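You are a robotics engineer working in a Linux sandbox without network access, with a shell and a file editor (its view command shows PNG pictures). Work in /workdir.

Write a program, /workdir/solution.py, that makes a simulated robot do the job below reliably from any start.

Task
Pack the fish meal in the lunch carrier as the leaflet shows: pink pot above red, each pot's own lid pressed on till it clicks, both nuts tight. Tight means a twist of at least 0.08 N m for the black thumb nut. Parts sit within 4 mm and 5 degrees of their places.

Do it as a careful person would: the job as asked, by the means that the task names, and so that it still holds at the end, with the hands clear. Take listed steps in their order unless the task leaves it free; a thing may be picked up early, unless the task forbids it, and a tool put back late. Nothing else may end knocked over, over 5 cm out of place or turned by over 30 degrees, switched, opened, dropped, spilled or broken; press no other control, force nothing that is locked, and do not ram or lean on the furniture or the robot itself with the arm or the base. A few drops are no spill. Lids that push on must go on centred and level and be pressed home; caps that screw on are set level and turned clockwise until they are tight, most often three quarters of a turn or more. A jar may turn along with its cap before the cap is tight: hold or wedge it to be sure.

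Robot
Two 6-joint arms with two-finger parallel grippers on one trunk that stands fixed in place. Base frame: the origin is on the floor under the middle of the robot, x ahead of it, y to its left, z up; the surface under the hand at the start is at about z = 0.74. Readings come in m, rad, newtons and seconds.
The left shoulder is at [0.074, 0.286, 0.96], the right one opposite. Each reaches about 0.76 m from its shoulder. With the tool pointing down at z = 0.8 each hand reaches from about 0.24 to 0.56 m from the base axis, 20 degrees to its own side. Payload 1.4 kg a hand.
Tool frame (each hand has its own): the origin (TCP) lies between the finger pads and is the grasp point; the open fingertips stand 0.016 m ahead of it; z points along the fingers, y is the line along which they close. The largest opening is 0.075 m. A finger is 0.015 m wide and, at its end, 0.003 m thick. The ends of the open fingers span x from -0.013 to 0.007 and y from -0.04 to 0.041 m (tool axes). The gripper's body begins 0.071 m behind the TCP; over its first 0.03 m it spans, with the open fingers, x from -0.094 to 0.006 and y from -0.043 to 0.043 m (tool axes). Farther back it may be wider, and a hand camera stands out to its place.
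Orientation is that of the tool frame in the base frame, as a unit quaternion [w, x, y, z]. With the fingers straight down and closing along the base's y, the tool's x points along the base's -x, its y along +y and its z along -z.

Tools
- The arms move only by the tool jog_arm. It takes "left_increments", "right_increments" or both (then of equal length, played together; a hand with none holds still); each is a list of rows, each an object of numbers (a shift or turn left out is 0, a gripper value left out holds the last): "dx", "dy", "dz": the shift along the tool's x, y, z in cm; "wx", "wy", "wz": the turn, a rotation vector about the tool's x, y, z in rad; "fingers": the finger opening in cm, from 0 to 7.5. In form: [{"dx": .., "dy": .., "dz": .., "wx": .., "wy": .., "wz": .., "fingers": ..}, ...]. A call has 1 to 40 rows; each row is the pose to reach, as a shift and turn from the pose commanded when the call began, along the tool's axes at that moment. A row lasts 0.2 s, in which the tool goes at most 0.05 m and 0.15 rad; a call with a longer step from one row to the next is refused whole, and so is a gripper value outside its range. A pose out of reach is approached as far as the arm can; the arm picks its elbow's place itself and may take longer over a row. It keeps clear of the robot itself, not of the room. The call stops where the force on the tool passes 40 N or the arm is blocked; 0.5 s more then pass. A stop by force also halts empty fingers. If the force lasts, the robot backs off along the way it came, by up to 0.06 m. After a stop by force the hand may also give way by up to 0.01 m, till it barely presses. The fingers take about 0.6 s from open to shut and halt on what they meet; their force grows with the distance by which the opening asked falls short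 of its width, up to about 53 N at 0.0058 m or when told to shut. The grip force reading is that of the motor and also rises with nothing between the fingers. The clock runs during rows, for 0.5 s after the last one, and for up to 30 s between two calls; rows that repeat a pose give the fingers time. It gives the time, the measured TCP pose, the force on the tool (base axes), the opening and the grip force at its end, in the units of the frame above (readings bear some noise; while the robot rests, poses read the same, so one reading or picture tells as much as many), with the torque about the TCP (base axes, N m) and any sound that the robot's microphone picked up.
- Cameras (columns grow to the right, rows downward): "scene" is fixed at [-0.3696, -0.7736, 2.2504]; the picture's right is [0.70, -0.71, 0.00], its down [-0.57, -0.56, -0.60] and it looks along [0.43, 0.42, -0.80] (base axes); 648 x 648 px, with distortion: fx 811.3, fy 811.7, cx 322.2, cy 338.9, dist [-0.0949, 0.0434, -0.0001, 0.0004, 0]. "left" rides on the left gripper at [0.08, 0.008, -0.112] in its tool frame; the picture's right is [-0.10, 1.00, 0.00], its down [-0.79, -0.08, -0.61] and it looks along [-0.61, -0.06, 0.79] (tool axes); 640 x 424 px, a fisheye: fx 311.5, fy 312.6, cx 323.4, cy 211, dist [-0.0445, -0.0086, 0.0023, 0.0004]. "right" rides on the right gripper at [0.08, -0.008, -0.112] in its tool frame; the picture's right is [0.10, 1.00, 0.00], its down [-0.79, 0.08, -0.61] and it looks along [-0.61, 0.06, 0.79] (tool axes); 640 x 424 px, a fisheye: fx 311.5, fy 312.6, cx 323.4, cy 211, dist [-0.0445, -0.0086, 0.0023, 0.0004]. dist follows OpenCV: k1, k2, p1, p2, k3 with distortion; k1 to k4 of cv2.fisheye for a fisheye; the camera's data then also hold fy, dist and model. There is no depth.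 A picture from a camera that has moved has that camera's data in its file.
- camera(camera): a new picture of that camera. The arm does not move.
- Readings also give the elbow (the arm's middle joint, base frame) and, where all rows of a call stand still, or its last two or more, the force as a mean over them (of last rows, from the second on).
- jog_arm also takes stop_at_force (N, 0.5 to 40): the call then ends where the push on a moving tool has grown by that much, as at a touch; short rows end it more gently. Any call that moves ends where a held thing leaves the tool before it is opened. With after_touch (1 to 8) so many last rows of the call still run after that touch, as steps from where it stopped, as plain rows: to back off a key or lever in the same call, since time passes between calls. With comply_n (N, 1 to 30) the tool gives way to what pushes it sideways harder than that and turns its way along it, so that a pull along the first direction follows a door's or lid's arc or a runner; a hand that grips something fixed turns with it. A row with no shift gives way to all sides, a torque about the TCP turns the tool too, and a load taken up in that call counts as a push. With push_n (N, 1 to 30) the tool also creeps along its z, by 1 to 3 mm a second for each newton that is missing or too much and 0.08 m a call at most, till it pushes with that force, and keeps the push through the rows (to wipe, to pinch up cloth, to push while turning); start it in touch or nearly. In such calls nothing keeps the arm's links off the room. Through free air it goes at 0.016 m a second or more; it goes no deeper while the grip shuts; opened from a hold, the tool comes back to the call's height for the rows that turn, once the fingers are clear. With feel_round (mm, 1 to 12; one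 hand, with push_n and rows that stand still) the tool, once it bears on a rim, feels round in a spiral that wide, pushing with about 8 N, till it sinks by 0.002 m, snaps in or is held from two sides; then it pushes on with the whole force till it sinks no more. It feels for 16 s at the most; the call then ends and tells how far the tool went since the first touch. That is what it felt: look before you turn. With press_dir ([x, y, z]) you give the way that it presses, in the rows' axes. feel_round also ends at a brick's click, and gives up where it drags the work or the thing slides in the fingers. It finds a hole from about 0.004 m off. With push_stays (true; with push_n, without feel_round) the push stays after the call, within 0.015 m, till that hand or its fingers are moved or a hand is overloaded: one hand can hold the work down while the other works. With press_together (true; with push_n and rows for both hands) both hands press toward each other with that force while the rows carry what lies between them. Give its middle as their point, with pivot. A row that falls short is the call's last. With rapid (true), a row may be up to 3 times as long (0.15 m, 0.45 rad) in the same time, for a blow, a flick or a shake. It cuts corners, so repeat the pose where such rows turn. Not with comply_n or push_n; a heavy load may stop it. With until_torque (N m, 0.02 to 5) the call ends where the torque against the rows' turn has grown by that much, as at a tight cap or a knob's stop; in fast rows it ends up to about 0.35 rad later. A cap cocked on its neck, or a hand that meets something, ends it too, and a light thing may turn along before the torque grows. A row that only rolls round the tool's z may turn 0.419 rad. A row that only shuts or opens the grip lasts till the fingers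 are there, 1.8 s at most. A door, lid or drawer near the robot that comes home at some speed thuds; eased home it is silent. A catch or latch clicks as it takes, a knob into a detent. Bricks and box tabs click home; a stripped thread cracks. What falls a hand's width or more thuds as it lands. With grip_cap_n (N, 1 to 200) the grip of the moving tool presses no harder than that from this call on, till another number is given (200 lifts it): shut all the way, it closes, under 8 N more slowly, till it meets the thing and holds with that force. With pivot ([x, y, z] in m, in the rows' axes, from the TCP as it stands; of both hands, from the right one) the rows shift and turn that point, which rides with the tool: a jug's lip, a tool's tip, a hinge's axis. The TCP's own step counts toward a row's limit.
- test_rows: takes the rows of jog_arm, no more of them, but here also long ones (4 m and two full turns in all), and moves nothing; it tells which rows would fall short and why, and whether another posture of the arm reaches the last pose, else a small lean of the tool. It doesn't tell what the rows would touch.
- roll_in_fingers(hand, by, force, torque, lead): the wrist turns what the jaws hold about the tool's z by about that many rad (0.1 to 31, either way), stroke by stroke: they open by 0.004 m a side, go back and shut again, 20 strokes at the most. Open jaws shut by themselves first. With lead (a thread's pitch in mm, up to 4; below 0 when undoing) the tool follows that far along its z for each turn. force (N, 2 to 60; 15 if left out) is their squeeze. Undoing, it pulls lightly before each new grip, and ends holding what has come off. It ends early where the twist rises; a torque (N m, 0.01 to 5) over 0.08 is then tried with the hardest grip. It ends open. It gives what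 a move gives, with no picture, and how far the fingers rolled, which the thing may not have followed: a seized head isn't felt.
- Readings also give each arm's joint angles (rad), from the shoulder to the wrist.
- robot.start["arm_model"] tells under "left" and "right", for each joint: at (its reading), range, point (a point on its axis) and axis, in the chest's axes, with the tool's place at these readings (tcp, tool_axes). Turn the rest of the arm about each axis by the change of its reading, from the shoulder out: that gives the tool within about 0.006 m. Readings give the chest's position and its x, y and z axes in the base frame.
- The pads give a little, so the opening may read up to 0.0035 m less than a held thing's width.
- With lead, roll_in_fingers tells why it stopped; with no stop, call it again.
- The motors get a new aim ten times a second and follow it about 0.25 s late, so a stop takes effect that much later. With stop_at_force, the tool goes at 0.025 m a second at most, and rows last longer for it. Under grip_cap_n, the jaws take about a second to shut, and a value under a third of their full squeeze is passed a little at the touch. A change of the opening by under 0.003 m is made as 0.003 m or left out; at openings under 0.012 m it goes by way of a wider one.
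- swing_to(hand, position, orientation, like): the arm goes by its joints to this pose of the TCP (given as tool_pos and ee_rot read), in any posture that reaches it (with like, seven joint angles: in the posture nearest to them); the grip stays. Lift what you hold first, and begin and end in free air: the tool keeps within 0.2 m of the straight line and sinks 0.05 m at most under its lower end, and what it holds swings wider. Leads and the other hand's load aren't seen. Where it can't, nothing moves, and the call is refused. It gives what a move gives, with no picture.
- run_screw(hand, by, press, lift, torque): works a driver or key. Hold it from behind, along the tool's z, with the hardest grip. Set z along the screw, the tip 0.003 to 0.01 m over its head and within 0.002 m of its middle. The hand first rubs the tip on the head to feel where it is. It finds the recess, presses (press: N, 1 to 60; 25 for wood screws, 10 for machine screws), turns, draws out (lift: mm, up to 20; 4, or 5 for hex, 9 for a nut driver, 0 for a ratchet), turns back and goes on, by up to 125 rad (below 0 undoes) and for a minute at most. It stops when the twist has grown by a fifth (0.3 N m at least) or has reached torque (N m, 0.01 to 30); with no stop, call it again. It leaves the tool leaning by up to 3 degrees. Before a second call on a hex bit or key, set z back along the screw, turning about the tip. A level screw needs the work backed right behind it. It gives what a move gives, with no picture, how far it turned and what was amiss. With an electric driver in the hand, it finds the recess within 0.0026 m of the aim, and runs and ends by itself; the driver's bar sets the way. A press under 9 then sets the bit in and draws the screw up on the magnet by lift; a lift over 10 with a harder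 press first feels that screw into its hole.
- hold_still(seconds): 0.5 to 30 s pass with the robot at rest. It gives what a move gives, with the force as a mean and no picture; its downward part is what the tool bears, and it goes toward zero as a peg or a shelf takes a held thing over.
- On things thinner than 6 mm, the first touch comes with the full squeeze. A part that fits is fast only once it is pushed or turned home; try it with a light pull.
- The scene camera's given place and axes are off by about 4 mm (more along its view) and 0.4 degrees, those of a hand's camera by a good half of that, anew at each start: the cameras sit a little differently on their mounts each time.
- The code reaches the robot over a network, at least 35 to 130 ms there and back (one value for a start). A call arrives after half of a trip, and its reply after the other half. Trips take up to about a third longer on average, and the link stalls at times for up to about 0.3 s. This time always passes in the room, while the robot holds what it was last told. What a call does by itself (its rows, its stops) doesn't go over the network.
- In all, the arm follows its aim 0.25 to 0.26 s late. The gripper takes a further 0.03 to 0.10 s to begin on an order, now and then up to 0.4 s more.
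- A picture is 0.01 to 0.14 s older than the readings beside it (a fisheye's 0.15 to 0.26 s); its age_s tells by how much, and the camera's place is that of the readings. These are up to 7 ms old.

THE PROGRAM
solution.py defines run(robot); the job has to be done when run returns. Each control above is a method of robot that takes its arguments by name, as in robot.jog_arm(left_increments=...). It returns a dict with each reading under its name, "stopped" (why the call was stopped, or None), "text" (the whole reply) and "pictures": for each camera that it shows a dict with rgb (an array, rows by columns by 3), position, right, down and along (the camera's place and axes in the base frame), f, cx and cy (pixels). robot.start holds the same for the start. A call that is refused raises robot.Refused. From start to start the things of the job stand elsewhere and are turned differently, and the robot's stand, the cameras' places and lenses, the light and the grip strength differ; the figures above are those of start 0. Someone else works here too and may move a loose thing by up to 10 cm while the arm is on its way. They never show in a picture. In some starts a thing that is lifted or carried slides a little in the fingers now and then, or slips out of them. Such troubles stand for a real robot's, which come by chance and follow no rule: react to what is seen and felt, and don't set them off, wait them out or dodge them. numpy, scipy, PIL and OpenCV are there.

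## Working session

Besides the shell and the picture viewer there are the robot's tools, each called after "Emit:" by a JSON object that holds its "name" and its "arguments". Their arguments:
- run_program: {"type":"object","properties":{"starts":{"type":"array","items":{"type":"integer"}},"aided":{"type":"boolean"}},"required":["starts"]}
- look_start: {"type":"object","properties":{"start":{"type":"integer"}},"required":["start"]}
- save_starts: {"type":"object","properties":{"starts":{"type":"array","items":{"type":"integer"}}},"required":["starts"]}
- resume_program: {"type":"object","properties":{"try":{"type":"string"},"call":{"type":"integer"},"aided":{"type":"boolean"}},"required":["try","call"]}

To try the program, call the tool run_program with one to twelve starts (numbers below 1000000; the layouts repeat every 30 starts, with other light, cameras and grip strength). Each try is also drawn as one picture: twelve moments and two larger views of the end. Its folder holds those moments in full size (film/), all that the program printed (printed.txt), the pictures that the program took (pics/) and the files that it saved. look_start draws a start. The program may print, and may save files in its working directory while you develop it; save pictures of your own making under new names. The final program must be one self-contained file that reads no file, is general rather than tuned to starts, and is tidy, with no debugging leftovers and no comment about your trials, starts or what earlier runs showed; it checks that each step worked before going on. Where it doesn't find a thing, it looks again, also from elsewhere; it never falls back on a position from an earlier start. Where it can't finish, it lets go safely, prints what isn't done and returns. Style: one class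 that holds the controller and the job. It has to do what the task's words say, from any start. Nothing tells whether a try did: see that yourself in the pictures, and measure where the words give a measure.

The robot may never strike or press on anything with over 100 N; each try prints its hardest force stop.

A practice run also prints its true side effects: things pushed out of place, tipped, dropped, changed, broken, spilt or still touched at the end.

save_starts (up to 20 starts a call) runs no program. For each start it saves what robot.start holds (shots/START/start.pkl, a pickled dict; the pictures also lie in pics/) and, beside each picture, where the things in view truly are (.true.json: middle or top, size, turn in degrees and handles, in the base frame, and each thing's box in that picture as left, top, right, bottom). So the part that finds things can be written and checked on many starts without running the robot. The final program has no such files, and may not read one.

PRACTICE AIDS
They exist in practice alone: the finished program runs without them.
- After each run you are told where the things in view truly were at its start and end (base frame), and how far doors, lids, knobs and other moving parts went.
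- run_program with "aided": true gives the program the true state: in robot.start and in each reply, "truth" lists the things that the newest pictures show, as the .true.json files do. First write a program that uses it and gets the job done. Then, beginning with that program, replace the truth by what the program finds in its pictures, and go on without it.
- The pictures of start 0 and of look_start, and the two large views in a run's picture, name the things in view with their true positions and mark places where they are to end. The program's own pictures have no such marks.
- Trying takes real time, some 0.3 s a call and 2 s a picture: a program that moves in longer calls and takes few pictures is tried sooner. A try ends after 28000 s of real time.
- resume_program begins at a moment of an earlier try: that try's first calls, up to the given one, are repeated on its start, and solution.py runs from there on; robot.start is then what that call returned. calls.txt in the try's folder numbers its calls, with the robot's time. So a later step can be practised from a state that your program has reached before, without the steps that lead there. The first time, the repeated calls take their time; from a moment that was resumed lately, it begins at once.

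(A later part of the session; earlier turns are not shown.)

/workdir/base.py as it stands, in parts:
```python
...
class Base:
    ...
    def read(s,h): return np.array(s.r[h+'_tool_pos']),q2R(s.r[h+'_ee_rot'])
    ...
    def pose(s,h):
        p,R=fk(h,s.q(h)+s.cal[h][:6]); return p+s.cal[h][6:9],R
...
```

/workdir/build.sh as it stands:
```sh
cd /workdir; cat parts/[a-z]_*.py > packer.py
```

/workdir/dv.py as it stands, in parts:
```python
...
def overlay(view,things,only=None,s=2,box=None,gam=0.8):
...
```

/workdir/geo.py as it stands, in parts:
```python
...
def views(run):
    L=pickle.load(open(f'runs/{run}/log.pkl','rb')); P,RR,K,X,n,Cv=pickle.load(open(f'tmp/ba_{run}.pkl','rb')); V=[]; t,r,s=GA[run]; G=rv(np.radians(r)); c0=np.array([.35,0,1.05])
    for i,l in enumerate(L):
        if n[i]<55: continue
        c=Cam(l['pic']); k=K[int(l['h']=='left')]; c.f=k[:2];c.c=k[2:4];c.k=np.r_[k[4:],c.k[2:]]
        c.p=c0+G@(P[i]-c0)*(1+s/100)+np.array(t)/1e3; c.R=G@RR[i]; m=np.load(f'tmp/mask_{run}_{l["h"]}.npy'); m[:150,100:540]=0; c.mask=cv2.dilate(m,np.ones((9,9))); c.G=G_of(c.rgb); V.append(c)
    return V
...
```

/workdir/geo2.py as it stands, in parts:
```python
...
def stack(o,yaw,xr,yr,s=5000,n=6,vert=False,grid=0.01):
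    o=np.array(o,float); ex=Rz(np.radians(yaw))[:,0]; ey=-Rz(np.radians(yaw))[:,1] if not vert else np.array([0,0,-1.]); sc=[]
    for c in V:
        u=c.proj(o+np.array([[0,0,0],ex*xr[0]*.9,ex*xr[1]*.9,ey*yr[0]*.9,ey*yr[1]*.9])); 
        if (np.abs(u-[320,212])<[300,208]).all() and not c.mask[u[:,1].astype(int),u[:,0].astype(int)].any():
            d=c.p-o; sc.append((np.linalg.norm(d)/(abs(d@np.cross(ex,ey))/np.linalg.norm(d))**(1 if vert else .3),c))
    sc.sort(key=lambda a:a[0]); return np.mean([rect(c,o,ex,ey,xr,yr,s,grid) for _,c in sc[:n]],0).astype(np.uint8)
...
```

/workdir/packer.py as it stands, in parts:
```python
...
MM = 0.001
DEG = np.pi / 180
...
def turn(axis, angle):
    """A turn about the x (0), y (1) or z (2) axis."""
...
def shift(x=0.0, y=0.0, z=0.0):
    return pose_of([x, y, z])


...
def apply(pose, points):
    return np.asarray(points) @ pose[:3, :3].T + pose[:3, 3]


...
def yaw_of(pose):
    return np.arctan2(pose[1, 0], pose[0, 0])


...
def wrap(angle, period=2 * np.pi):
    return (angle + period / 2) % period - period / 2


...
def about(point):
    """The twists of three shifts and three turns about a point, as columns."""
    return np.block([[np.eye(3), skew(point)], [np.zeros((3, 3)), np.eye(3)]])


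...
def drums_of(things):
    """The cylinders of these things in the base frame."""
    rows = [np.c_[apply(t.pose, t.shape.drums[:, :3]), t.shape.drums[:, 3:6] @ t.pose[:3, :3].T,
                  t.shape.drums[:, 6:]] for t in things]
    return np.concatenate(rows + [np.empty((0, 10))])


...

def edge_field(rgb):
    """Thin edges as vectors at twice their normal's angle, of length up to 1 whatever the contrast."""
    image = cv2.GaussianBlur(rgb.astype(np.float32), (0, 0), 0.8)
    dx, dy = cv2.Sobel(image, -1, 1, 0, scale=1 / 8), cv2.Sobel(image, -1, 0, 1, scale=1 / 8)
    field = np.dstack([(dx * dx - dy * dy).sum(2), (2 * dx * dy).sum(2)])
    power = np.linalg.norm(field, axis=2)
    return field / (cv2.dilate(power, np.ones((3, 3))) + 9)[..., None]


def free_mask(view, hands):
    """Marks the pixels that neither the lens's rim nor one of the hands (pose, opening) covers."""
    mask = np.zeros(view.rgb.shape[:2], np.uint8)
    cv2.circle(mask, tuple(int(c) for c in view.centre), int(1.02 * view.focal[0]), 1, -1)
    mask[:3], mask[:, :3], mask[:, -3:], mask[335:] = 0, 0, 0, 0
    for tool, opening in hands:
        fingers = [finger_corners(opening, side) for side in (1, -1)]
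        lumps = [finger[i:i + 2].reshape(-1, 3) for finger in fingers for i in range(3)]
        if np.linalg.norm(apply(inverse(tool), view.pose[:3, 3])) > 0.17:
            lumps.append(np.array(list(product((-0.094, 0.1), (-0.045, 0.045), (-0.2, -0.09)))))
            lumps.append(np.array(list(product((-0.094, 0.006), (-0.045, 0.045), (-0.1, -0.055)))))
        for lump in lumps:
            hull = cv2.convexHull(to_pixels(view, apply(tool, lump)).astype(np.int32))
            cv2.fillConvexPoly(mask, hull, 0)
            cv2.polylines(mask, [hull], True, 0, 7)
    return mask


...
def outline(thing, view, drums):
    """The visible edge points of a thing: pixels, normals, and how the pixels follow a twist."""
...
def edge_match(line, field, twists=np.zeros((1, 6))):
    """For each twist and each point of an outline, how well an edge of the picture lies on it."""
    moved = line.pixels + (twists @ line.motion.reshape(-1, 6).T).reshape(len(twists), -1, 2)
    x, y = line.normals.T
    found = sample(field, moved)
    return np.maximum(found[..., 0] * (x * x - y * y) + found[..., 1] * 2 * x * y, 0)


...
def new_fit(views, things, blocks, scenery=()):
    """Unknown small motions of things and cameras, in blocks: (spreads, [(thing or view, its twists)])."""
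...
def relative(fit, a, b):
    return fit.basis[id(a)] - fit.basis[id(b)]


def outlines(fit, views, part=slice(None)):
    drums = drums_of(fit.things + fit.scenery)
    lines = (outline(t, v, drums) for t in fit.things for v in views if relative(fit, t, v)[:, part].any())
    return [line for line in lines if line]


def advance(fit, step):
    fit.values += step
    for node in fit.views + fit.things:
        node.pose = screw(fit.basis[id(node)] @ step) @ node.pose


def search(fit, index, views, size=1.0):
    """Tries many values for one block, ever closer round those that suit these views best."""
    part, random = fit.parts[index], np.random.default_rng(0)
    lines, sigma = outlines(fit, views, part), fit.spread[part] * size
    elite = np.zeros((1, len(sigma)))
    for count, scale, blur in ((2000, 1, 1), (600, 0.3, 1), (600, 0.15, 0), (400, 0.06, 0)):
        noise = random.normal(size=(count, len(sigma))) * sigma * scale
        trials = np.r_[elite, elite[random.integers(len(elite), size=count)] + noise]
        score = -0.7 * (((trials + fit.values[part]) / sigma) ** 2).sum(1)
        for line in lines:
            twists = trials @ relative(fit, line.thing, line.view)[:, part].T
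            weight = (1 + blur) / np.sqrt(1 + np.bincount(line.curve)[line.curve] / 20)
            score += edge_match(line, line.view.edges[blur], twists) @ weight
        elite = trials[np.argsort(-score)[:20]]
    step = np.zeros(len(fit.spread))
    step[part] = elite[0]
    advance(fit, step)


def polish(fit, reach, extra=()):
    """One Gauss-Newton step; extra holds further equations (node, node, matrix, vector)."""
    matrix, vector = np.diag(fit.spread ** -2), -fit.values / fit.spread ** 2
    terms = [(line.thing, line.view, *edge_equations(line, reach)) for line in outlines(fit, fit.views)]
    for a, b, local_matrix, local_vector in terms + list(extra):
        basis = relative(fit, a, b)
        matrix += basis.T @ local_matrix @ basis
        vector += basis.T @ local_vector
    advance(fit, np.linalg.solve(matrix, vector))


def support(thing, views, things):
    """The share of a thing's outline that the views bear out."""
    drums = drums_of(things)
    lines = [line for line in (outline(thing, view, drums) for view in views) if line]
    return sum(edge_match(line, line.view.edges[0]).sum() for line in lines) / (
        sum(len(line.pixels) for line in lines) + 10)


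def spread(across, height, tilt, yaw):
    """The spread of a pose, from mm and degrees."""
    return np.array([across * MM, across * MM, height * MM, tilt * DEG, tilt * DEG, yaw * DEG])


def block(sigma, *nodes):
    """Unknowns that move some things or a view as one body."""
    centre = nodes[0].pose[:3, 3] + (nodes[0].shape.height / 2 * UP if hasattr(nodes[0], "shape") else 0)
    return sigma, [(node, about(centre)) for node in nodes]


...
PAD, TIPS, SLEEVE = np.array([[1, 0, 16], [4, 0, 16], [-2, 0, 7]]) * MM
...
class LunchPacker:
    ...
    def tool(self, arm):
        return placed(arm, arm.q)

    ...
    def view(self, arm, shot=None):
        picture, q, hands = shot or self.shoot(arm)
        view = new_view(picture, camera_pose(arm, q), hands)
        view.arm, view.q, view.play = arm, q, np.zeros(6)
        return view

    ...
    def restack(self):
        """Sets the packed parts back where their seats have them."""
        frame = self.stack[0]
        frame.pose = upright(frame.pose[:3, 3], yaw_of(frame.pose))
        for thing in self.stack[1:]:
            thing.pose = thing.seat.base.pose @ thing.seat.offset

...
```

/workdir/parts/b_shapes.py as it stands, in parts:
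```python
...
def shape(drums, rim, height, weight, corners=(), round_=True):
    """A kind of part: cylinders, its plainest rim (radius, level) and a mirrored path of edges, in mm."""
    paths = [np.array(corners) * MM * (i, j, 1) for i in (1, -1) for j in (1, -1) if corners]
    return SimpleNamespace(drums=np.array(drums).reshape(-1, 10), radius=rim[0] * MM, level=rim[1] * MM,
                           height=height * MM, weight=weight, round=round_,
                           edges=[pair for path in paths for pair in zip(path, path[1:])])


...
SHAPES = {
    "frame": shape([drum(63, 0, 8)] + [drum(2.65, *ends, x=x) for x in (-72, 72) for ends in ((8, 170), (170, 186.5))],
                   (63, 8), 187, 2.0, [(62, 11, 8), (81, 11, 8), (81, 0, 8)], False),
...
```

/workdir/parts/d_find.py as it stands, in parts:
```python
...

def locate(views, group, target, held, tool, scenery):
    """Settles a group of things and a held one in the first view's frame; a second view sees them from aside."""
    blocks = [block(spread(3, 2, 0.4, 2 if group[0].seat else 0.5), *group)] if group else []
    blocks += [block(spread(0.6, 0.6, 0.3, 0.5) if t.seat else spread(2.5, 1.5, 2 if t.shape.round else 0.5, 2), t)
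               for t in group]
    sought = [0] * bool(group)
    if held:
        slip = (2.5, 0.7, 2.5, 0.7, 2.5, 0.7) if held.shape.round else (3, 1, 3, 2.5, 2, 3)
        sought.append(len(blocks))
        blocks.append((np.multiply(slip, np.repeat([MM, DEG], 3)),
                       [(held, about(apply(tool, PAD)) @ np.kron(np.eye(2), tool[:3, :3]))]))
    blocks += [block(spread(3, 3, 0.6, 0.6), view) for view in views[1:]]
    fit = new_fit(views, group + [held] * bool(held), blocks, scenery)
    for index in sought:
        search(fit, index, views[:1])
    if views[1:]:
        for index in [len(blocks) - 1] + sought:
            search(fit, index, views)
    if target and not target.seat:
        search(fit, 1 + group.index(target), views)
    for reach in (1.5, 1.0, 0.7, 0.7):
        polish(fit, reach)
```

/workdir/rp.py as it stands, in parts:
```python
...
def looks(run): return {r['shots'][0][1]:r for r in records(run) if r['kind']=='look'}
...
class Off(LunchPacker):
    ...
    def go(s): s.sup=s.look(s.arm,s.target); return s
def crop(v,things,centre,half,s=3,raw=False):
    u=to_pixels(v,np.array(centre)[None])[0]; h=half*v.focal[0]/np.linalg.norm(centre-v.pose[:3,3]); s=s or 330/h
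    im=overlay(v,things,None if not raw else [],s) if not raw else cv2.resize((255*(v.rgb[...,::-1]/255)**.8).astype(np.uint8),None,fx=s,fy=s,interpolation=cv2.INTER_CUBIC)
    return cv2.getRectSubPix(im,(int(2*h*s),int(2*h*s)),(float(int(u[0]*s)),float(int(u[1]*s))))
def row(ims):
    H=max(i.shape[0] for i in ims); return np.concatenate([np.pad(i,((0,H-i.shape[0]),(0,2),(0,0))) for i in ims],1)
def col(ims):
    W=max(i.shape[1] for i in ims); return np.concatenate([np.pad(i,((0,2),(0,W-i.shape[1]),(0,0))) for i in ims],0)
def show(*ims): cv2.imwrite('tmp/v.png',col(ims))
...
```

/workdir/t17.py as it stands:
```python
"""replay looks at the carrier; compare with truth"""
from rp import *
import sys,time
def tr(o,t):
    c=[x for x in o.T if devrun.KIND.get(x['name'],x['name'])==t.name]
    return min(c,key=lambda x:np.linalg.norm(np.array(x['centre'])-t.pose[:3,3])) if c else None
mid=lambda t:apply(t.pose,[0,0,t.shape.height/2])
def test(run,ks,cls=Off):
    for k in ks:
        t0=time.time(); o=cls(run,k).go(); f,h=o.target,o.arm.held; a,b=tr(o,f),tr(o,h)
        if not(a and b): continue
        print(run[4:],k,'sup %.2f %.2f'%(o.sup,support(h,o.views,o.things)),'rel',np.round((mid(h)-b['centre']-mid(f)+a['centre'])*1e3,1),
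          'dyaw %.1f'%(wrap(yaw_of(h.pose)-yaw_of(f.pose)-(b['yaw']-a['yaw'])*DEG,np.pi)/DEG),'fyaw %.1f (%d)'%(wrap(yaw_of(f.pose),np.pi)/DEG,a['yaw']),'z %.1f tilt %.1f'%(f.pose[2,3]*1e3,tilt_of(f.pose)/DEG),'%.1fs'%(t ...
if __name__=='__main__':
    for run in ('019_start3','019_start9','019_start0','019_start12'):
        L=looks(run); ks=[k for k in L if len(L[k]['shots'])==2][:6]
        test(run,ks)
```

View /workdir/tmp/v.png

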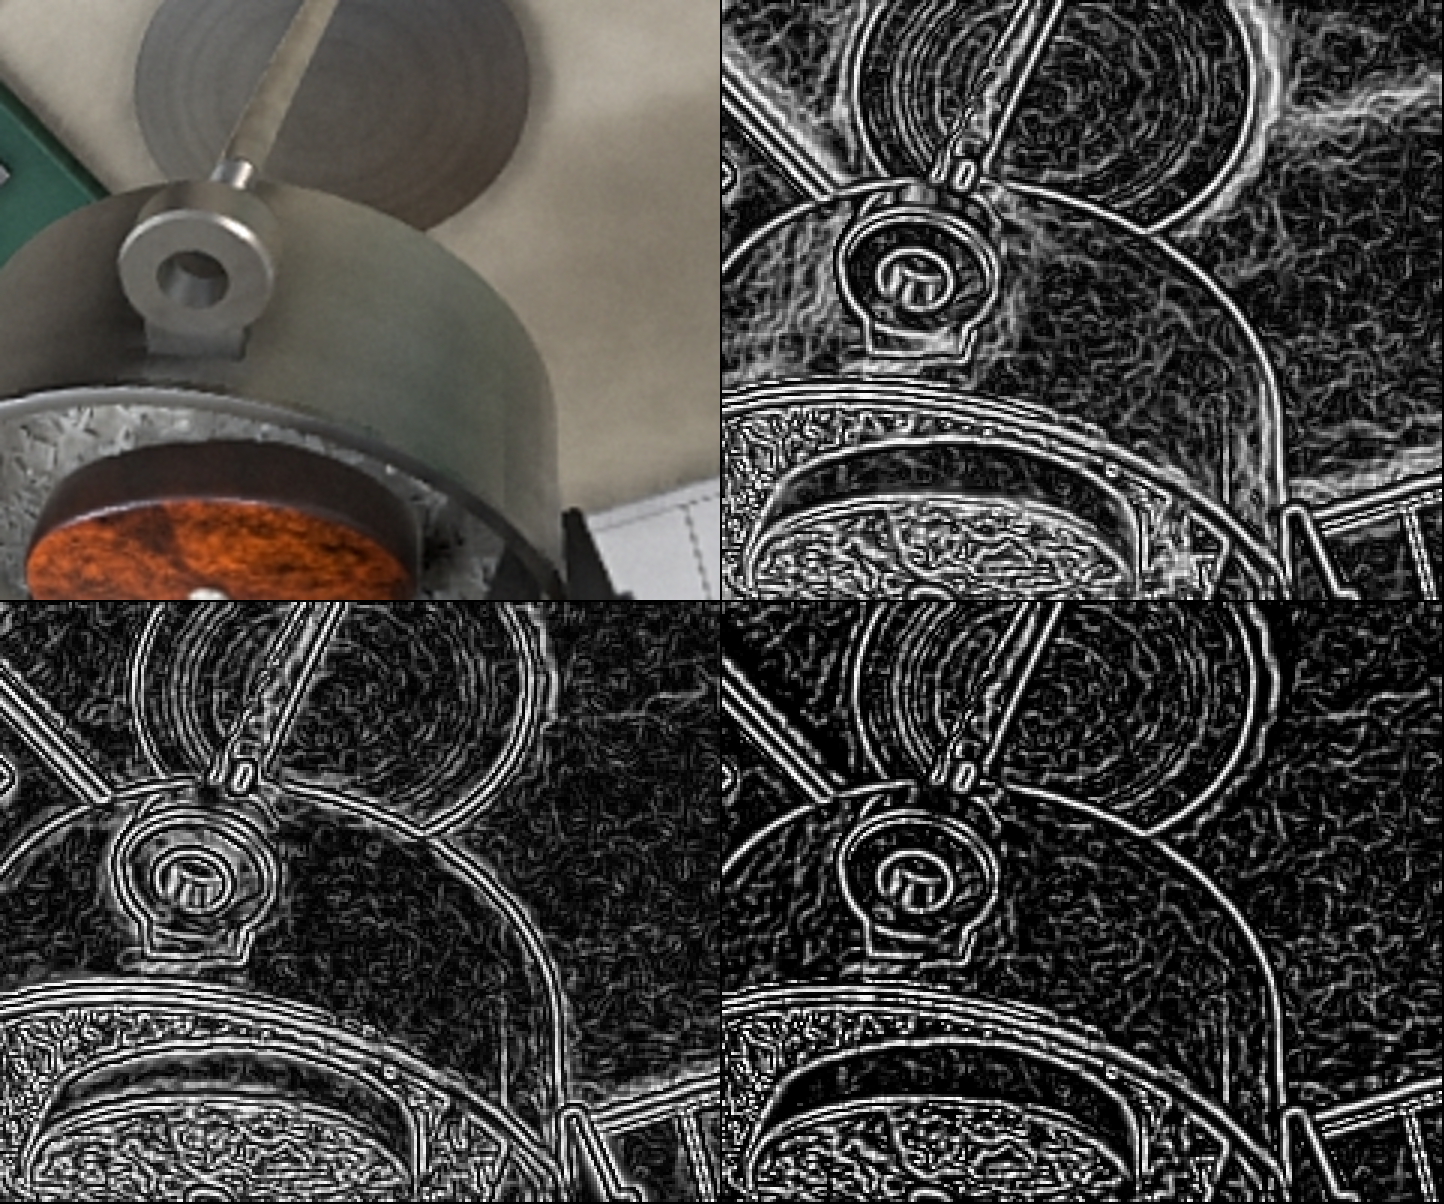

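```bash
cd /workdir; cp packer.py tmp/packer_019b.py; python3 - <<'E'
s=open('parts/c_vision.py').read()
old=s[s.index("    power = np.linalg.norm(field, axis=2)\n    return field /"):s.index("def free_mask")]
new='''    slope = np.sqrt(np.linalg.norm(field, axis=2)) + 1e-3
    ridge = cv2.morphologyEx(slope, cv2.MORPH_TOPHAT, np.ones((5, 5))) ** 2
    return field * (ridge / slope ** 2 / (cv2.dilate(ridge, np.ones((3, 3))) + FAINT))[..., None]


'''
s=s.replace(old,new).replace("def edge_field","FAINT = 4\n\n\ndef edge_field")
old=s[s.index("def search("):s.index("def polish(")]
new='''VALLEY = 1


def search(fit, index, views):
    """Tries many values for one block, ever closer round those that suit these views best.

    Most trials keep a few of the edges where they lie, so that they follow narrow valleys of the match."""
    part, random = fit.parts[index], np.random.default_rng(0)
    lines, sigma = outlines(fit, views, part), fit.spread[part]
    bases = [relative(fit, line.thing, line.view)[:, part] * sigma for line in lines]
    holds = [np.zeros((len(sigma), len(sigma)))]
    for line, basis in zip(lines, bases):
        rows = np.einsum("ni,nij->nj", line.normals, line.motion) @ basis
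        holds += [rows[line.curve == c].T @ rows[line.curve == c] / 5 for c in np.unique(line.curve)]
    elite, holds = np.zeros((1, len(sigma))), np.array(holds)

    def noise(scale):
        stiffness = np.eye(len(sigma)) / scale ** 2 + holds[random.integers(len(holds), size=random.integers(4))].sum(0) * VALLEY
        return random.normal(size=(25, len(sigma))) @ np.linalg.inv(np.linalg.cholesky(stiffness))

    for count, scale, blur in ((60, 1, 1), (40, 1, 1), (30, 0.4, 1), (30, 0.4, 0), (20, 0.1, 0)):
        steps = np.concatenate([noise(scale) for _ in range(count)])
        trials = np.r_[elite, elite[random.integers(len(elite), size=len(steps))] + steps]
        score = -0.7 * ((trials + fit.values[part] / sigma) ** 2).sum(1)
        for line, basis in zip(lines, bases):
            weight = (1 + blur) / np.sqrt(1 + np.bincount(line.curve)[line.curve] / 20)
            score += edge_match(line, line.view.edges[blur], trials @ basis.T) @ weight
        elite = trials[np.argsort(-score)[:20]]
    step = np.zeros(len(fit.spread))
    step[part] = elite[0] * sigma
    advance(fit, step)


'''
s=s.replace(old,new)
open('parts/c_vision.py','w').write(s)
E
sh build.sh; cat > t19.py <<'E'
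"""summary of replayed looks at the carrier"""
from t17 import *
import packer as P
RUNS=('019_start3','019_start9','019_start0','019_start12')
def pick(run,held,n):
    L=looks(run); ks=[]
    for k,r in L.items():
        if len(r['shots'])==2:
            a=pickle.loads(r['state'])['arms'][r['hand']]
            if a.held and a.held.kind==held: ks.append(k)
    return ks[::max(1,len(ks)//n)][:n]
SET={(run,h):pick(run,h,n) for run in RUNS for h,n in (('rice tier',8),('cup tier',4))}
def summary(tag=''):
    out=[]
    for (run,hk),ks in SET.items():
        E=[]
        for k in ks:
            o=Off(run,k).go(); f,h=o.target,o.arm.held; a,b=tr(o,f),tr(o,h)
            if a and b: E.append((*((mid(h)-b['centre']-mid(f)+a['centre'])*1e3),wrap(yaw_of(h.pose)-yaw_of(f.pose)-(b['yaw']-a['yaw'])*DEG,np.pi)/DEG,o.sup,support(h,o.views,o.things)))
        E=np.array(E); out.append(E); print('  ',run,hk,len(E),'mean',E.mean(0),'sd',E.std(0)[:4])
    E=np.concatenate(out); print(tag,'rms',np.sqrt((E[:,:4]**2).mean(0)),'sup',E[:,4:].mean(0),flush=True)
if __name__=='__main__':
    for P.FAINT,P.VALLEY in ((4,0),(4,1),(9,1)): summary(f'{P.FAINT} {P.VALLEY}')
E
time python3 t19.py
```

```text
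   019_start3 rice tier 8 mean [ 0.88  0.81 -0.86  0.03  0.4   0.37] sd [0.24 0.46 0.58 0.62]
   019_start3 cup tier 4 mean [ 1.06  1.58 -0.93  0.03  0.34  0.41] sd [0.21 0.31 0.52 0.56]
   019_start9 rice tier 8 mean [-0.96 -3.09  2.56 -1.96  0.38  0.37] sd [1.23 1.78 1.93 1.4 ]
   019_start9 cup tier 4 mean [ 0.84  1.14 -2.14  0.79  0.35  0.39] sd [0.35 0.12 0.44 0.29]
   019_start0 rice tier 8 mean [ 0.24 -0.14 -1.39 -0.56  0.44  0.37] sd [0.46 0.41 2.67 0.28]
   019_start0 cup tier 4 mean [ 0.22 -0.07 -0.22 -1.1   0.37  0.39] sd [0.38 0.32 1.15 0.5 ]
   019_start12 rice tier 6 mean [ 0.81 -0.   -1.06 -0.56  0.4   0.35] sd [0.56 0.74 0.39 0.38]
   019_start12 cup tier 4 mean [ 1.25  0.22 -1.02 -0.12  0.33  0.39] sd [0.24 0.51 0.51 0.38]
4 0 rms [1.04 1.69 2.11 1.2 ] sup [0.38 0.38]
   019_start3 rice tier 8 mean [ 0.25 -1.68  1.13 -1.09  0.37  0.37] sd [0.92 2.47 2.11 1.51]
   019_start3 cup tier 4 mean [ 1.13  1.63 -1.19  0.16  0.34  0.41] sd [0.28 0.33 0.71 0.52]
   019_start9 rice tier 8 mean [-0.64 -3.44  2.38 -1.9   0.38  0.36] sd [1.34 1.54 1.67 1.16]
   019_start9 cup tier 4 mean [ 0.73  1.08 -1.83  0.63  0.34  0.39] sd [0.29 0.14 0.13 0.34]
   019_start0 rice tier 8 mean [ 0.19 -0.16 -1.57 -0.43  0.44  0.37] sd [0.51 0.36 2.52 0.49]
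   019_start0 cup tier 4 mean [ 0.37 -0.12 -0.49 -1.25  0.36  0.39] sd [0.25 0.22 0.82 0.56]
   019_start12 rice tier 6 mean [ 0.82 -0.08 -1.28 -0.54  0.4   0.36] sd [0.52 0.92 0.53 0.36]
   019_start12 cup tier 4 mean [ 1.35  0.08 -1.2  -0.16  0.33  0.39] sd [0.2  0.48 0.35 0.4 ]
4 1 rms [1.03 2.13 2.22 1.36] sup [0.38 0.38]
   019_start3 rice tier 8 mean [ 0.72 -0.39  0.13 -0.36  0.37  0.36] sd [0.65 2.02 1.97 1.24]
   019_start3 cup tier 4 mean [ 1.21  1.62 -1.29  0.    0.33  0.4 ] sd [0.41 0.32 0.7  0.53]
   019_start9 rice tier 8 mean [-0.22 -3.23  2.26 -2.14  0.37  0.35] sd [1.36 1.91 1.68 1.04]
   019_start9 cup tier 4 mean [ 0.76  1.18 -1.81  0.74  0.34  0.38] sd [0.34 0.08 0.27 0.27]
   019_start0 rice tier 8 mean [ 0.18 -0.23 -1.5  -0.57  0.43  0.35] sd [0.48 0.46 2.72 0.5 ]
   019_start0 cup tier 4 mean [ 0.33 -0.11 -0.32 -1.12  0.36  0.38] sd [0.31 0.27 0.94 0.47]
   019_start12 rice tier 6 mean [ 0.87 -0.08 -1.24 -0.47  0.38  0.34] sd [0.54 0.92 0.58 0.4 ]
   019_start12 cup tier 4 mean [ 1.22  0.09 -0.86 -0.3   0.32  0.38] sd [0.33 0.45 0.44 0.28]
9 1 rms [1.02 1.93 2.15 1.28] sup [0.37 0.36]
real	1m13.525s
user	2m8.603s
sys	0m2.683s
```

```bash
cd /workdir; cat > t20.py <<'E'
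from t19 import *
def mk(k,mode):
    def edge_field(rgb):
        image = cv2.GaussianBlur(rgb.astype(np.float32), (0, 0), 0.8)
        dx, dy = cv2.Sobel(image, -1, 1, 0, scale=1 / 8), cv2.Sobel(image, -1, 0, 1, scale=1 / 8)
        field = np.dstack([(dx * dx - dy * dy).sum(2), (2 * dx * dy).sum(2)])
        slope = np.sqrt(np.linalg.norm(field, axis=2)) + 1e-3
        ridge = cv2.morphologyEx(slope, cv2.MORPH_TOPHAT, np.ones((5, 5))) if mode!=2 else slope
        peak=cv2.dilate(ridge, np.ones((3, 3)))+1e-3
        return field * ((ridge/slope) ** 2 / (peak*peak+k*k if mode!=1 else peak*(peak+k)))[..., None]
    return edge_field
for k,mode,P.VALLEY in ((6,0,1),(6,0,0),(6,1,1),(12,1,1),(7,2,1)):
    P.edge_field=mk(k,mode); summary(f'{k} {mode} {P.VALLEY}')
E
time python3 t20.py
```

```text
   019_start3 rice tier 8 mean [ 0.97  0.88 -0.88  0.13  0.33  0.32] sd [0.34 0.55 0.52 0.56]
   019_start3 cup tier 4 mean [ 1.12  1.52 -1.19 -0.2   0.3   0.37] sd [0.4  0.3  0.6  0.51]
   019_start9 rice tier 8 mean [ 0.31 -1.4   0.7  -1.26  0.36  0.32] sd [1.16 2.11 1.31 1.21]
   019_start9 cup tier 4 mean [ 0.72  1.11 -1.84  0.66  0.32  0.35] sd [0.33 0.16 0.16 0.37]
   019_start0 rice tier 8 mean [ 0.13 -0.08 -1.02 -0.48  0.38  0.32] sd [0.38 0.41 2.77 0.48]
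   019_start0 cup tier 4 mean [ 0.38 -0.1  -0.25 -1.08  0.33  0.34] sd [0.29 0.27 0.98 0.36]
   019_start12 rice tier 6 mean [ 0.84 -0.09 -1.18 -0.51  0.33  0.3 ] sd [0.47 0.96 0.69 0.39]
   019_start12 cup tier 4 mean [ 1.21  0.13 -1.07 -0.27  0.29  0.33] sd [0.27 0.42 0.63 0.33]
6 0 1 rms [0.95 1.34 1.73 0.96] sup [0.34 0.33]
   019_start3 rice tier 8 mean [ 0.87  0.81 -0.66  0.02  0.33  0.32] sd [0.28 0.59 0.76 0.57]
   019_start3 cup tier 4 mean [ 1.19  1.59 -1.16  0.03  0.3   0.37] sd [0.52 0.18 0.75 0.75]
   019_start9 rice tier 8 mean [ 0.16 -2.15  1.66 -1.55  0.34  0.31] sd [1.08 2.35 1.38 1.24]
   019_start9 cup tier 4 mean [ 0.95  1.14 -2.17  0.82  0.32  0.35] sd [0.3  0.11 0.42 0.32]
   019_start0 rice tier 8 mean [ 0.31 -0.   -1.31 -0.67  0.38  0.32] sd [0.27 0.3  2.7  0.36]
   019_start0 cup tier 4 mean [ 0.36 -0.33 -0.34 -1.71  0.32  0.34] sd [0.24 0.27 1.18 0.76]
   019_start12 rice tier 6 mean [ 0.85 -0.11 -1.26 -0.55  0.33  0.29] sd [0.5  0.98 0.62 0.33]
   019_start12 cup tier 4 mean [ 1.27  0.13 -1.2  -0.15  0.29  0.33] sd [0.36 0.51 0.79 0.41]
6 0 0 rms [0.95 1.57 1.93 1.16] sup [0.33 0.32]
   019_start3 rice tier 8 mean [ 0.61 -0.9   0.39 -0.58  0.28  0.29] sd [0.9  2.28 2.   1.58]
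   019_start3 cup tier 4 mean [ 1.09  1.61 -1.17 -0.03  0.26  0.33] sd [0.39 0.33 0.69 0.67]
   019_start9 rice tier 8 mean [-0.35 -3.27  2.57 -2.3   0.29  0.28] sd [1.26 1.7  2.11 1.04]
   019_start9 cup tier 4 mean [ 0.74  1.1  -1.83  0.66  0.28  0.31] sd [0.38 0.09 0.11 0.33]
   019_start0 rice tier 8 mean [ 0.21 -0.17 -1.47 -0.63  0.34  0.28] sd [0.46 0.27 2.5  0.38]
   019_start0 cup tier 4 mean [ 0.39 -0.17 -0.65 -1.36  0.29  0.3 ] sd [0.3  0.42 0.78 0.56]
   019_start12 rice tier 6 mean [ 0.83 -0.02 -1.17 -0.49  0.28  0.26] sd [0.53 0.85 0.47 0.41]
   019_start12 cup tier 4 mean [ 1.25  0.24 -1.04 -0.11  0.24  0.29] sd [0.27 0.59 0.53 0.36]
6 1 1 rms [1.01 1.98 2.23 1.42] sup [0.29 0.29]
   019_start3 rice tier 8 mean [ 0.44 -0.72  0.45 -0.75  0.22  0.24] sd [0.87 1.96 1.68 1.39]
   019_start3 cup tier 4 mean [ 0.99  1.71 -1.36  0.14  0.22  0.28] sd [0.37 0.35 0.55 0.34]
   019_start9 rice tier 8 mean [-0.3  -3.24  2.55 -2.48  0.23  0.24] sd [1.2  1.88 2.06 1.  ]
   019_start9 cup tier 4 mean [ 0.76  1.03 -1.98  0.69  0.23  0.27] sd [0.33 0.23 0.25 0.35]
   019_start0 rice tier 8 mean [ 0.2   0.06 -1.12 -0.5   0.27  0.23] sd [0.48 0.33 2.58 0.37]
   019_start0 cup tier 4 mean [ 0.35 -0.17 -0.6  -1.31  0.24  0.25] sd [0.26 0.33 0.78 0.53]
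   019_start12 rice tier 6 mean [ 0.8  -0.02 -1.08 -0.54  0.22  0.21] sd [0.49 0.9  0.64 0.39]
   019_start12 cup tier 4 mean [ 1.2   0.17 -0.91 -0.27  0.19  0.24] sd [0.29 0.52 0.61 0.33]
12 1 1 rms [0.95 1.93 2.17 1.43] sup [0.23 0.24]
   019_start3 rice tier 8 mean [-0.22 -2.96  1.85 -1.92  0.36  0.4 ] sd [0.86 1.98 1.77 1.29]
   019_start3 cup tier 4 mean [ 1.12  1.59 -1.13  0.23  0.37  0.43] sd [0.33 0.31 0.61 0.64]
   019_start9 rice tier 8 mean [-0.48 -3.78  2.26 -2.39  0.39  0.38] sd [1.04 1.12 1.63 0.56]
   019_start9 cup tier 4 mean [ 0.75  1.11 -1.74  0.77  0.38  0.42] sd [0.37 0.08 0.06 0.28]
   019_start0 rice tier 8 mean [ 0.18 -0.18 -1.55 -0.64  0.46  0.4 ] sd [0.49 0.35 2.54 0.38]
   019_start0 cup tier 4 mean [ 0.43 -0.08 -0.15 -1.01  0.4   0.43] sd [0.29 0.28 1.1  0.41]
   019_start12 rice tier 6 mean [ 0.91 -0.08 -1.24 -0.46  0.41  0.38] sd [0.54 0.91 0.5  0.34]
   019_start12 cup tier 4 mean [ 1.3   0.15 -1.06 -0.15  0.36  0.42] sd [0.36 0.48 0.68 0.33]
7 2 1 rms [0.96 2.33 2.22 1.53] sup [0.39 0.4 ]
real	1m51.960s
user	3m17.596s
sys	0m3.766s
```

```bash
cd /workdir; cat > t21.py <<'E'
from rp import *
import packer as P,sys
P.FAINT=25
o=Off('019_start9',int(sys.argv[1])); v=o.view(o.arm); o.restack(); f=o.stack[0]; h=o.arm.held; h.pose=o.tool(o.arm)@o.arm.grasp; P0=f.pose.copy(); ims=[]
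def score(blur):
    l=outline(f,v,drums_of(o.things)); m=edge_match(l,v.edges[blur])[0]; w=(1+blur)/np.sqrt(1+np.bincount(l.curve)[l.curve]/20)
    return np.round((m*w).sum(),1),{int(c):(int((l.curve==c).sum()),round(float((m*w)[l.curve==c].sum()),1)) for c in np.unique(l.curve)}
for yaw in (0,-3,-5):
    rod=min((apply(P0,[x,0,0]) for x in(-.072,.072)),key=lambda p:p[0]); f.pose=shift(*rod)@turn(2,yaw*DEG)@shift(*-rod)@P0
    fit=new_fit([v],[f],[block(spread(3,2,.4,2),f)],[t for t in o.things if t is not f])
    if yaw==0: search(fit,0,[v])
    else:
        for r in(1.5,1.5,1): polish(fit,r)
    print(yaw,wrap(yaw_of(f.pose),np.pi)/DEG,(f.pose-P0)[:3,3]*1e3,score(1),score(0)); ims.append(overlay(v,o.things,[f,h],4,(170,0,350,130)))
ims.append(cv2.resize(np.uint8(255*np.linalg.norm(v.edges[0],axis=2).clip(0,1))[0:130,170:350,None].repeat(3,2),None,fx=4,fy=4,interpolation=cv2.INTER_NEAREST))
show(row(ims[:2]),row(ims[2:]))
E
python3 t21.py 33
```

```text
0 -42.33926512341922 [-1.48  0.41 -0.13] (np.float64(23.6), {0: (44, 6.5), 1: (7, 2.2), 2: (3, 1.3), 9: (7, 1.3), 11: (26, 9.2), 13: (7, 1.3), 14: (6, 1.9)}) (np.float64(18.0), {0: (44, 4.1), 1: (7, 1.1), 2: (3, 0.9), 9: (7, 1.2), 11: (26, 7.9), 13: (7, 1.2), 14: (6, 1.6)})
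-3 -45.01614180589149 [-3.99 -2.13  1.5 ] (np.float64(24.6), {0: (44, 8.7), 1: (7, 2.1), 2: (3, 0.5), 9: (7, 1.1), 11: (27, 9.3), 13: (7, 1.1), 14: (6, 1.9)}) (np.float64(15.6), {0: (44, 4.7), 1: (7, 0.9), 2: (3, 0.0), 9: (7, 0.6), 11: (27, 7.7), 13: (7, 0.6), 14: (6, 1.1)})
-5 -46.34070858230734 [-2.39 -6.53 -0.57] (np.float64(31.5), {0: (44, 13.6), 1: (8, 3.7), 2: (3, 1.7), 9: (7, 0.8), 11: (28, 9.0), 13: (7, 0.8), 14: (6, 1.9)}) (np.float64(23.5), {0: (44, 10.1), 1: (8, 3.3), 2: (3, 1.7), 9: (7, 0.4), 11: (28, 6.4), 13: (7, 0.4), 14: (6, 1.4)})
```

View /workdir/tmp/v.png

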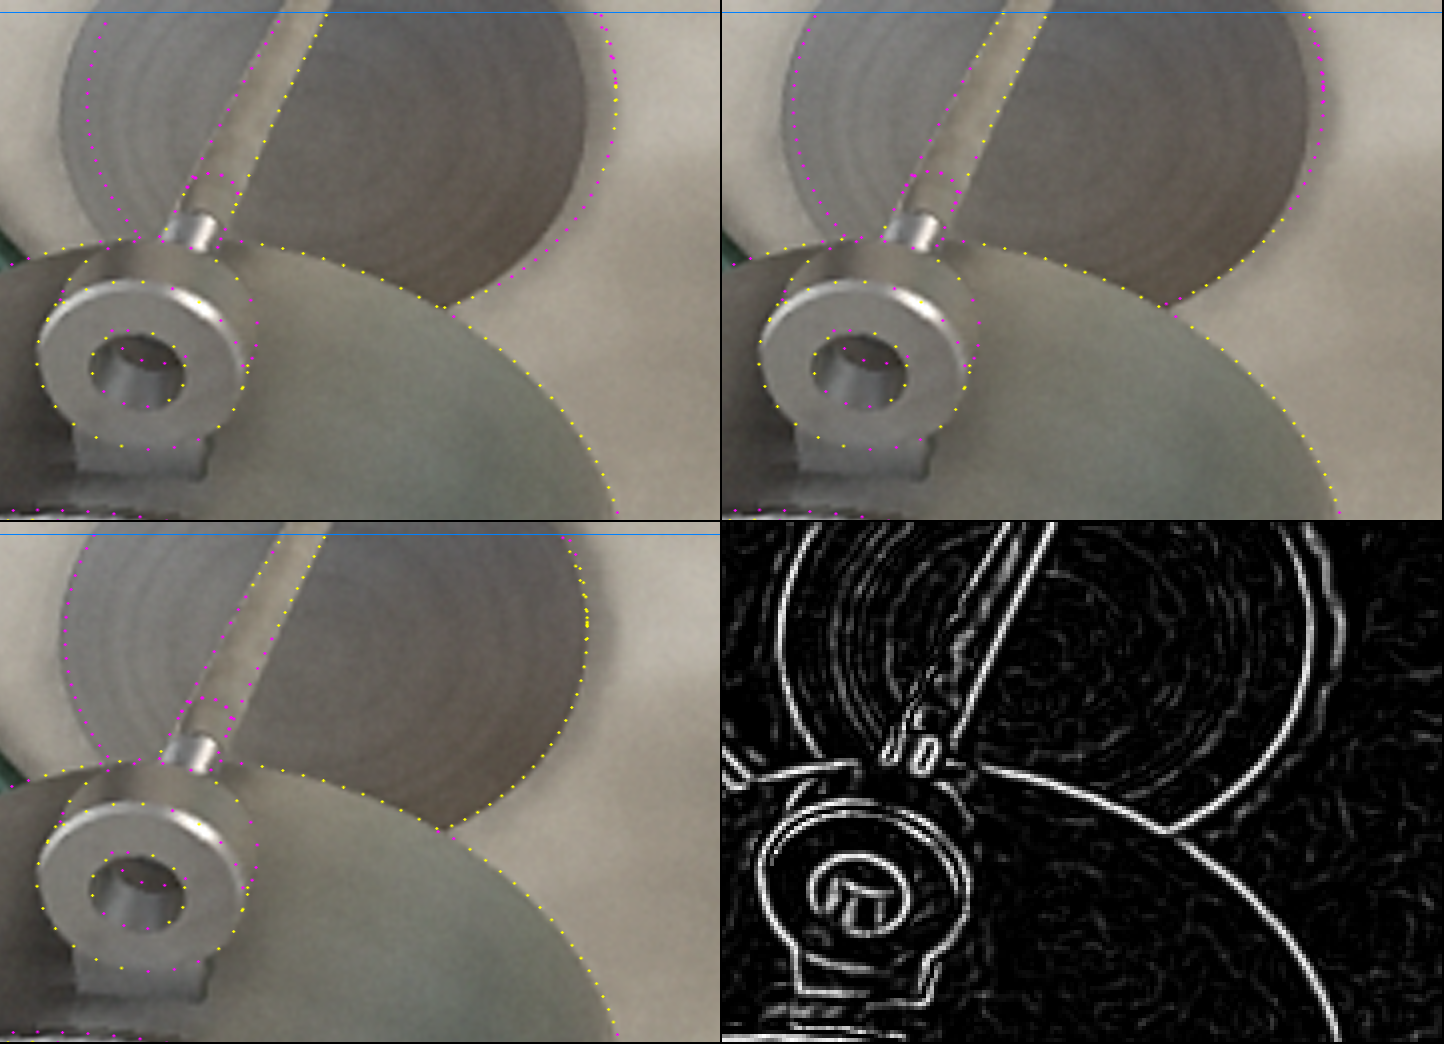

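```bash
cd /workdir; python3 - <<'E'
s=open('parts/b_shapes.py').read()
s=s.replace("((8, 170), (170, 186.5))","((8, 178), (178, 186.5))")
open('parts/b_shapes.py','w').write(s)
s=open('parts/c_vision.py').read()
s=s.replace("score = -0.7 * ((trials","score = -PRIOR * ((trials").replace("VALLEY = 1","VALLEY, PRIOR = 1, 0.35").replace("FAINT = 4","FAINT = 16")
open('parts/c_vision.py','w').write(s)
s=open('parts/d_find.py').read()
old=s[s.index("def locate("):]
new='''def locate(views, group, target, held, tool, scenery):
    """Settles a group of things and a held one in the first view's frame; a second view sees them from aside."""
    own, aside = views[:1], views[1:]
    blocks = [block(spread(0.6, 0.6, 0.3, 0.5) if t.seat else spread(2.5, 1.5, 2 if t.shape.round else 0.5, 2), t)
              for t in group]
    whole, stages = len(blocks), []
    if group:
        blocks.append(block(spread(3, 2, 0.4, 2 if group[0].seat else 0.5), *group))
        stages.append((whole, aside or own))
    if aside:
        blocks.append(block(spread(3, 2.5, 0.6, 0.6), *group, *aside))
        stages.append((whole + 1, own))
    if held:
        slip = (2.5, 0.7, 2.5, 0.7, 2.5, 0.7) if held.shape.round else (3, 1, 3, 2.5, 2, 3)
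        stages.append((len(blocks), own))
        blocks.append((np.multiply(slip, np.repeat([MM, DEG], 3)),
                       [(held, about(apply(tool, PAD)) @ np.kron(np.eye(2), tool[:3, :3]))]))
    if aside:
        stages += [(index, views) for index, _ in stages]
    if target and not target.seat:
        stages.append((group.index(target), views))
    fit = new_fit(views, group + [held] * bool(held), blocks, scenery)
    for index, judges in stages:
        search(fit, index, judges)
    for reach in (1.5, 1.0, 0.7, 0.7):
        polish(fit, reach)
'''
open('parts/d_find.py','w').write(s.replace(old,new))
s=open('t19.py').read()
s=s.replace("(mid(h)-b['centre']-mid(f)+a['centre'])","(mid(h)-b['centre']-apply(f.pose,[0,0,.187])+a['centre']+[0,0,.0935])")
s=s.replace("for P.FAINT,P.VALLEY in ((4,0),(4,1),(9,1)): summary(f'{P.FAINT} {P.VALLEY}')","for P.FAINT,P.VALLEY,P.PRIOR in ((16,1,.35),(16,0,.35),(9,1,.35)): summary(f'{P.FAINT} {P.VALLEY} {P.PRIOR}')")
open('t19.py','w').write(s)
E
sh build.sh; time python3 t19.py
```

```text
   019_start3 rice tier 8 mean [ 0.53 -1.13  0.79 -0.29  0.36  0.35] sd [0.32 1.02 0.41 0.51]
   019_start3 cup tier 4 mean [ 0.16  0.39 -1.5  -0.15  0.31  0.39] sd [0.56 0.41 0.16 0.51]
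   019_start9 rice tier 8 mean [-0.54 -0.67  2.16 -0.88  0.39  0.35] sd [0.66 0.87 1.35 0.4 ]
   019_start9 cup tier 4 mean [ 0.36  0.63 -1.07  0.58  0.33  0.37] sd [0.28 0.55 0.77 0.45]
   019_start0 rice tier 8 mean [-0.39 -0.57 -0.85 -0.75  0.4   0.34] sd [0.65 0.63 2.6  0.53]
   019_start0 cup tier 4 mean [-0.34  0.07 -0.67 -0.8   0.35  0.37] sd [0.67 0.09 0.78 0.31]
   019_start12 rice tier 6 mean [ 0.59 -1.43 -0.58 -0.92  0.35  0.32] sd [0.61 1.39 1.24 0.53]
   019_start12 cup tier 4 mean [ 0.59  0.46  0.23 -0.12  0.3   0.36] sd [0.2  0.77 0.68 0.36]
16 1 0.35 rms [0.72 1.19 1.81 0.82] sup [0.36 0.35]
   019_start3 rice tier 8 mean [ 0.34 -1.4   0.83 -0.41  0.36  0.35] sd [0.46 1.23 0.94 0.5 ]
   019_start3 cup tier 4 mean [ 0.5   0.73 -1.34 -0.02  0.31  0.39] sd [0.44 0.32 0.45 0.6 ]
   019_start9 rice tier 8 mean [-0.54 -0.53  1.96 -0.77  0.39  0.35] sd [0.7  0.69 1.2  0.52]
   019_start9 cup tier 4 mean [ 0.41  0.85 -0.83  0.69  0.33  0.37] sd [0.35 0.67 0.6  0.65]
   019_start0 rice tier 8 mean [-0.29 -0.67 -0.93 -0.56  0.4   0.34] sd [0.5  0.76 2.63 0.44]
   019_start0 cup tier 4 mean [-0.28  0.16 -0.63 -0.81  0.36  0.37] sd [0.78 0.19 0.73 0.31]
   019_start12 rice tier 6 mean [ 0.39 -1.14 -0.81 -0.75  0.36  0.32] sd [0.4  0.99 1.12 0.32]
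   019_start12 cup tier 4 mean [ 0.47  0.44 -0.36 -0.1   0.3   0.36] sd [0.28 1.02 0.93 0.55]
16 0 0.35 rms [0.67 1.22 1.79 0.78] sup [0.36 0.35]
   019_start3 rice tier 8 mean [ 0.38 -1.27  0.7  -0.4   0.38  0.36] sd [0.54 1.05 0.82 0.46]
   019_start3 cup tier 4 mean [ 0.37  0.39 -1.47 -0.55  0.32  0.4 ] sd [0.46 0.38 0.36 0.42]
   019_start9 rice tier 8 mean [-0.28 -0.67  1.87 -0.78  0.4   0.36] sd [1.01 0.94 1.35 0.6 ]
   019_start9 cup tier 4 mean [ 0.3   0.83 -0.7   0.68  0.34  0.38] sd [0.22 0.53 0.74 0.57]
   019_start0 rice tier 8 mean [-0.46 -0.93 -1.02 -0.67  0.42  0.35] sd [0.45 0.57 2.8  0.5 ]
   019_start0 cup tier 4 mean [-0.47 -0.21 -0.32 -1.03  0.36  0.38] sd [0.68 0.28 0.81 0.18]
   019_start12 rice tier 6 mean [ 0.43 -1.6  -0.76 -0.71  0.37  0.34] sd [0.37 1.1  1.45 0.65]
   019_start12 cup tier 4 mean [ 0.45  0.53  0.64 -0.15  0.31  0.38] sd [0.19 0.62 0.23 0.19]
9 1 0.35 rms [0.71 1.26 1.85 0.83] sup [0.37 0.37]
real	1m12.646s
user	2m8.797s
sys	0m2.285s
```

```bash
cd /workdir; python3 - <<'E'
from rp import *
o=Off('019_start12',33).go(); v,w=o.views; f=o.stack[0]; h=o.arm.held
ears=[apply(f.pose,[x,0,.18]) for x in(-.072,.072)]; feet=[apply(f.pose,[x,0,.008]) for x in(-.072,.072)]
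show(row([overlay(v,o.things,[f,h],4.5,(110,40,360,290)),col([crop(w,o.things,e,.03,11) for e in ears])]),row([crop(w,o.things,e,.025,10,r) for e in feet for r in (0,1)]))
E
```

```text
(no output)
```

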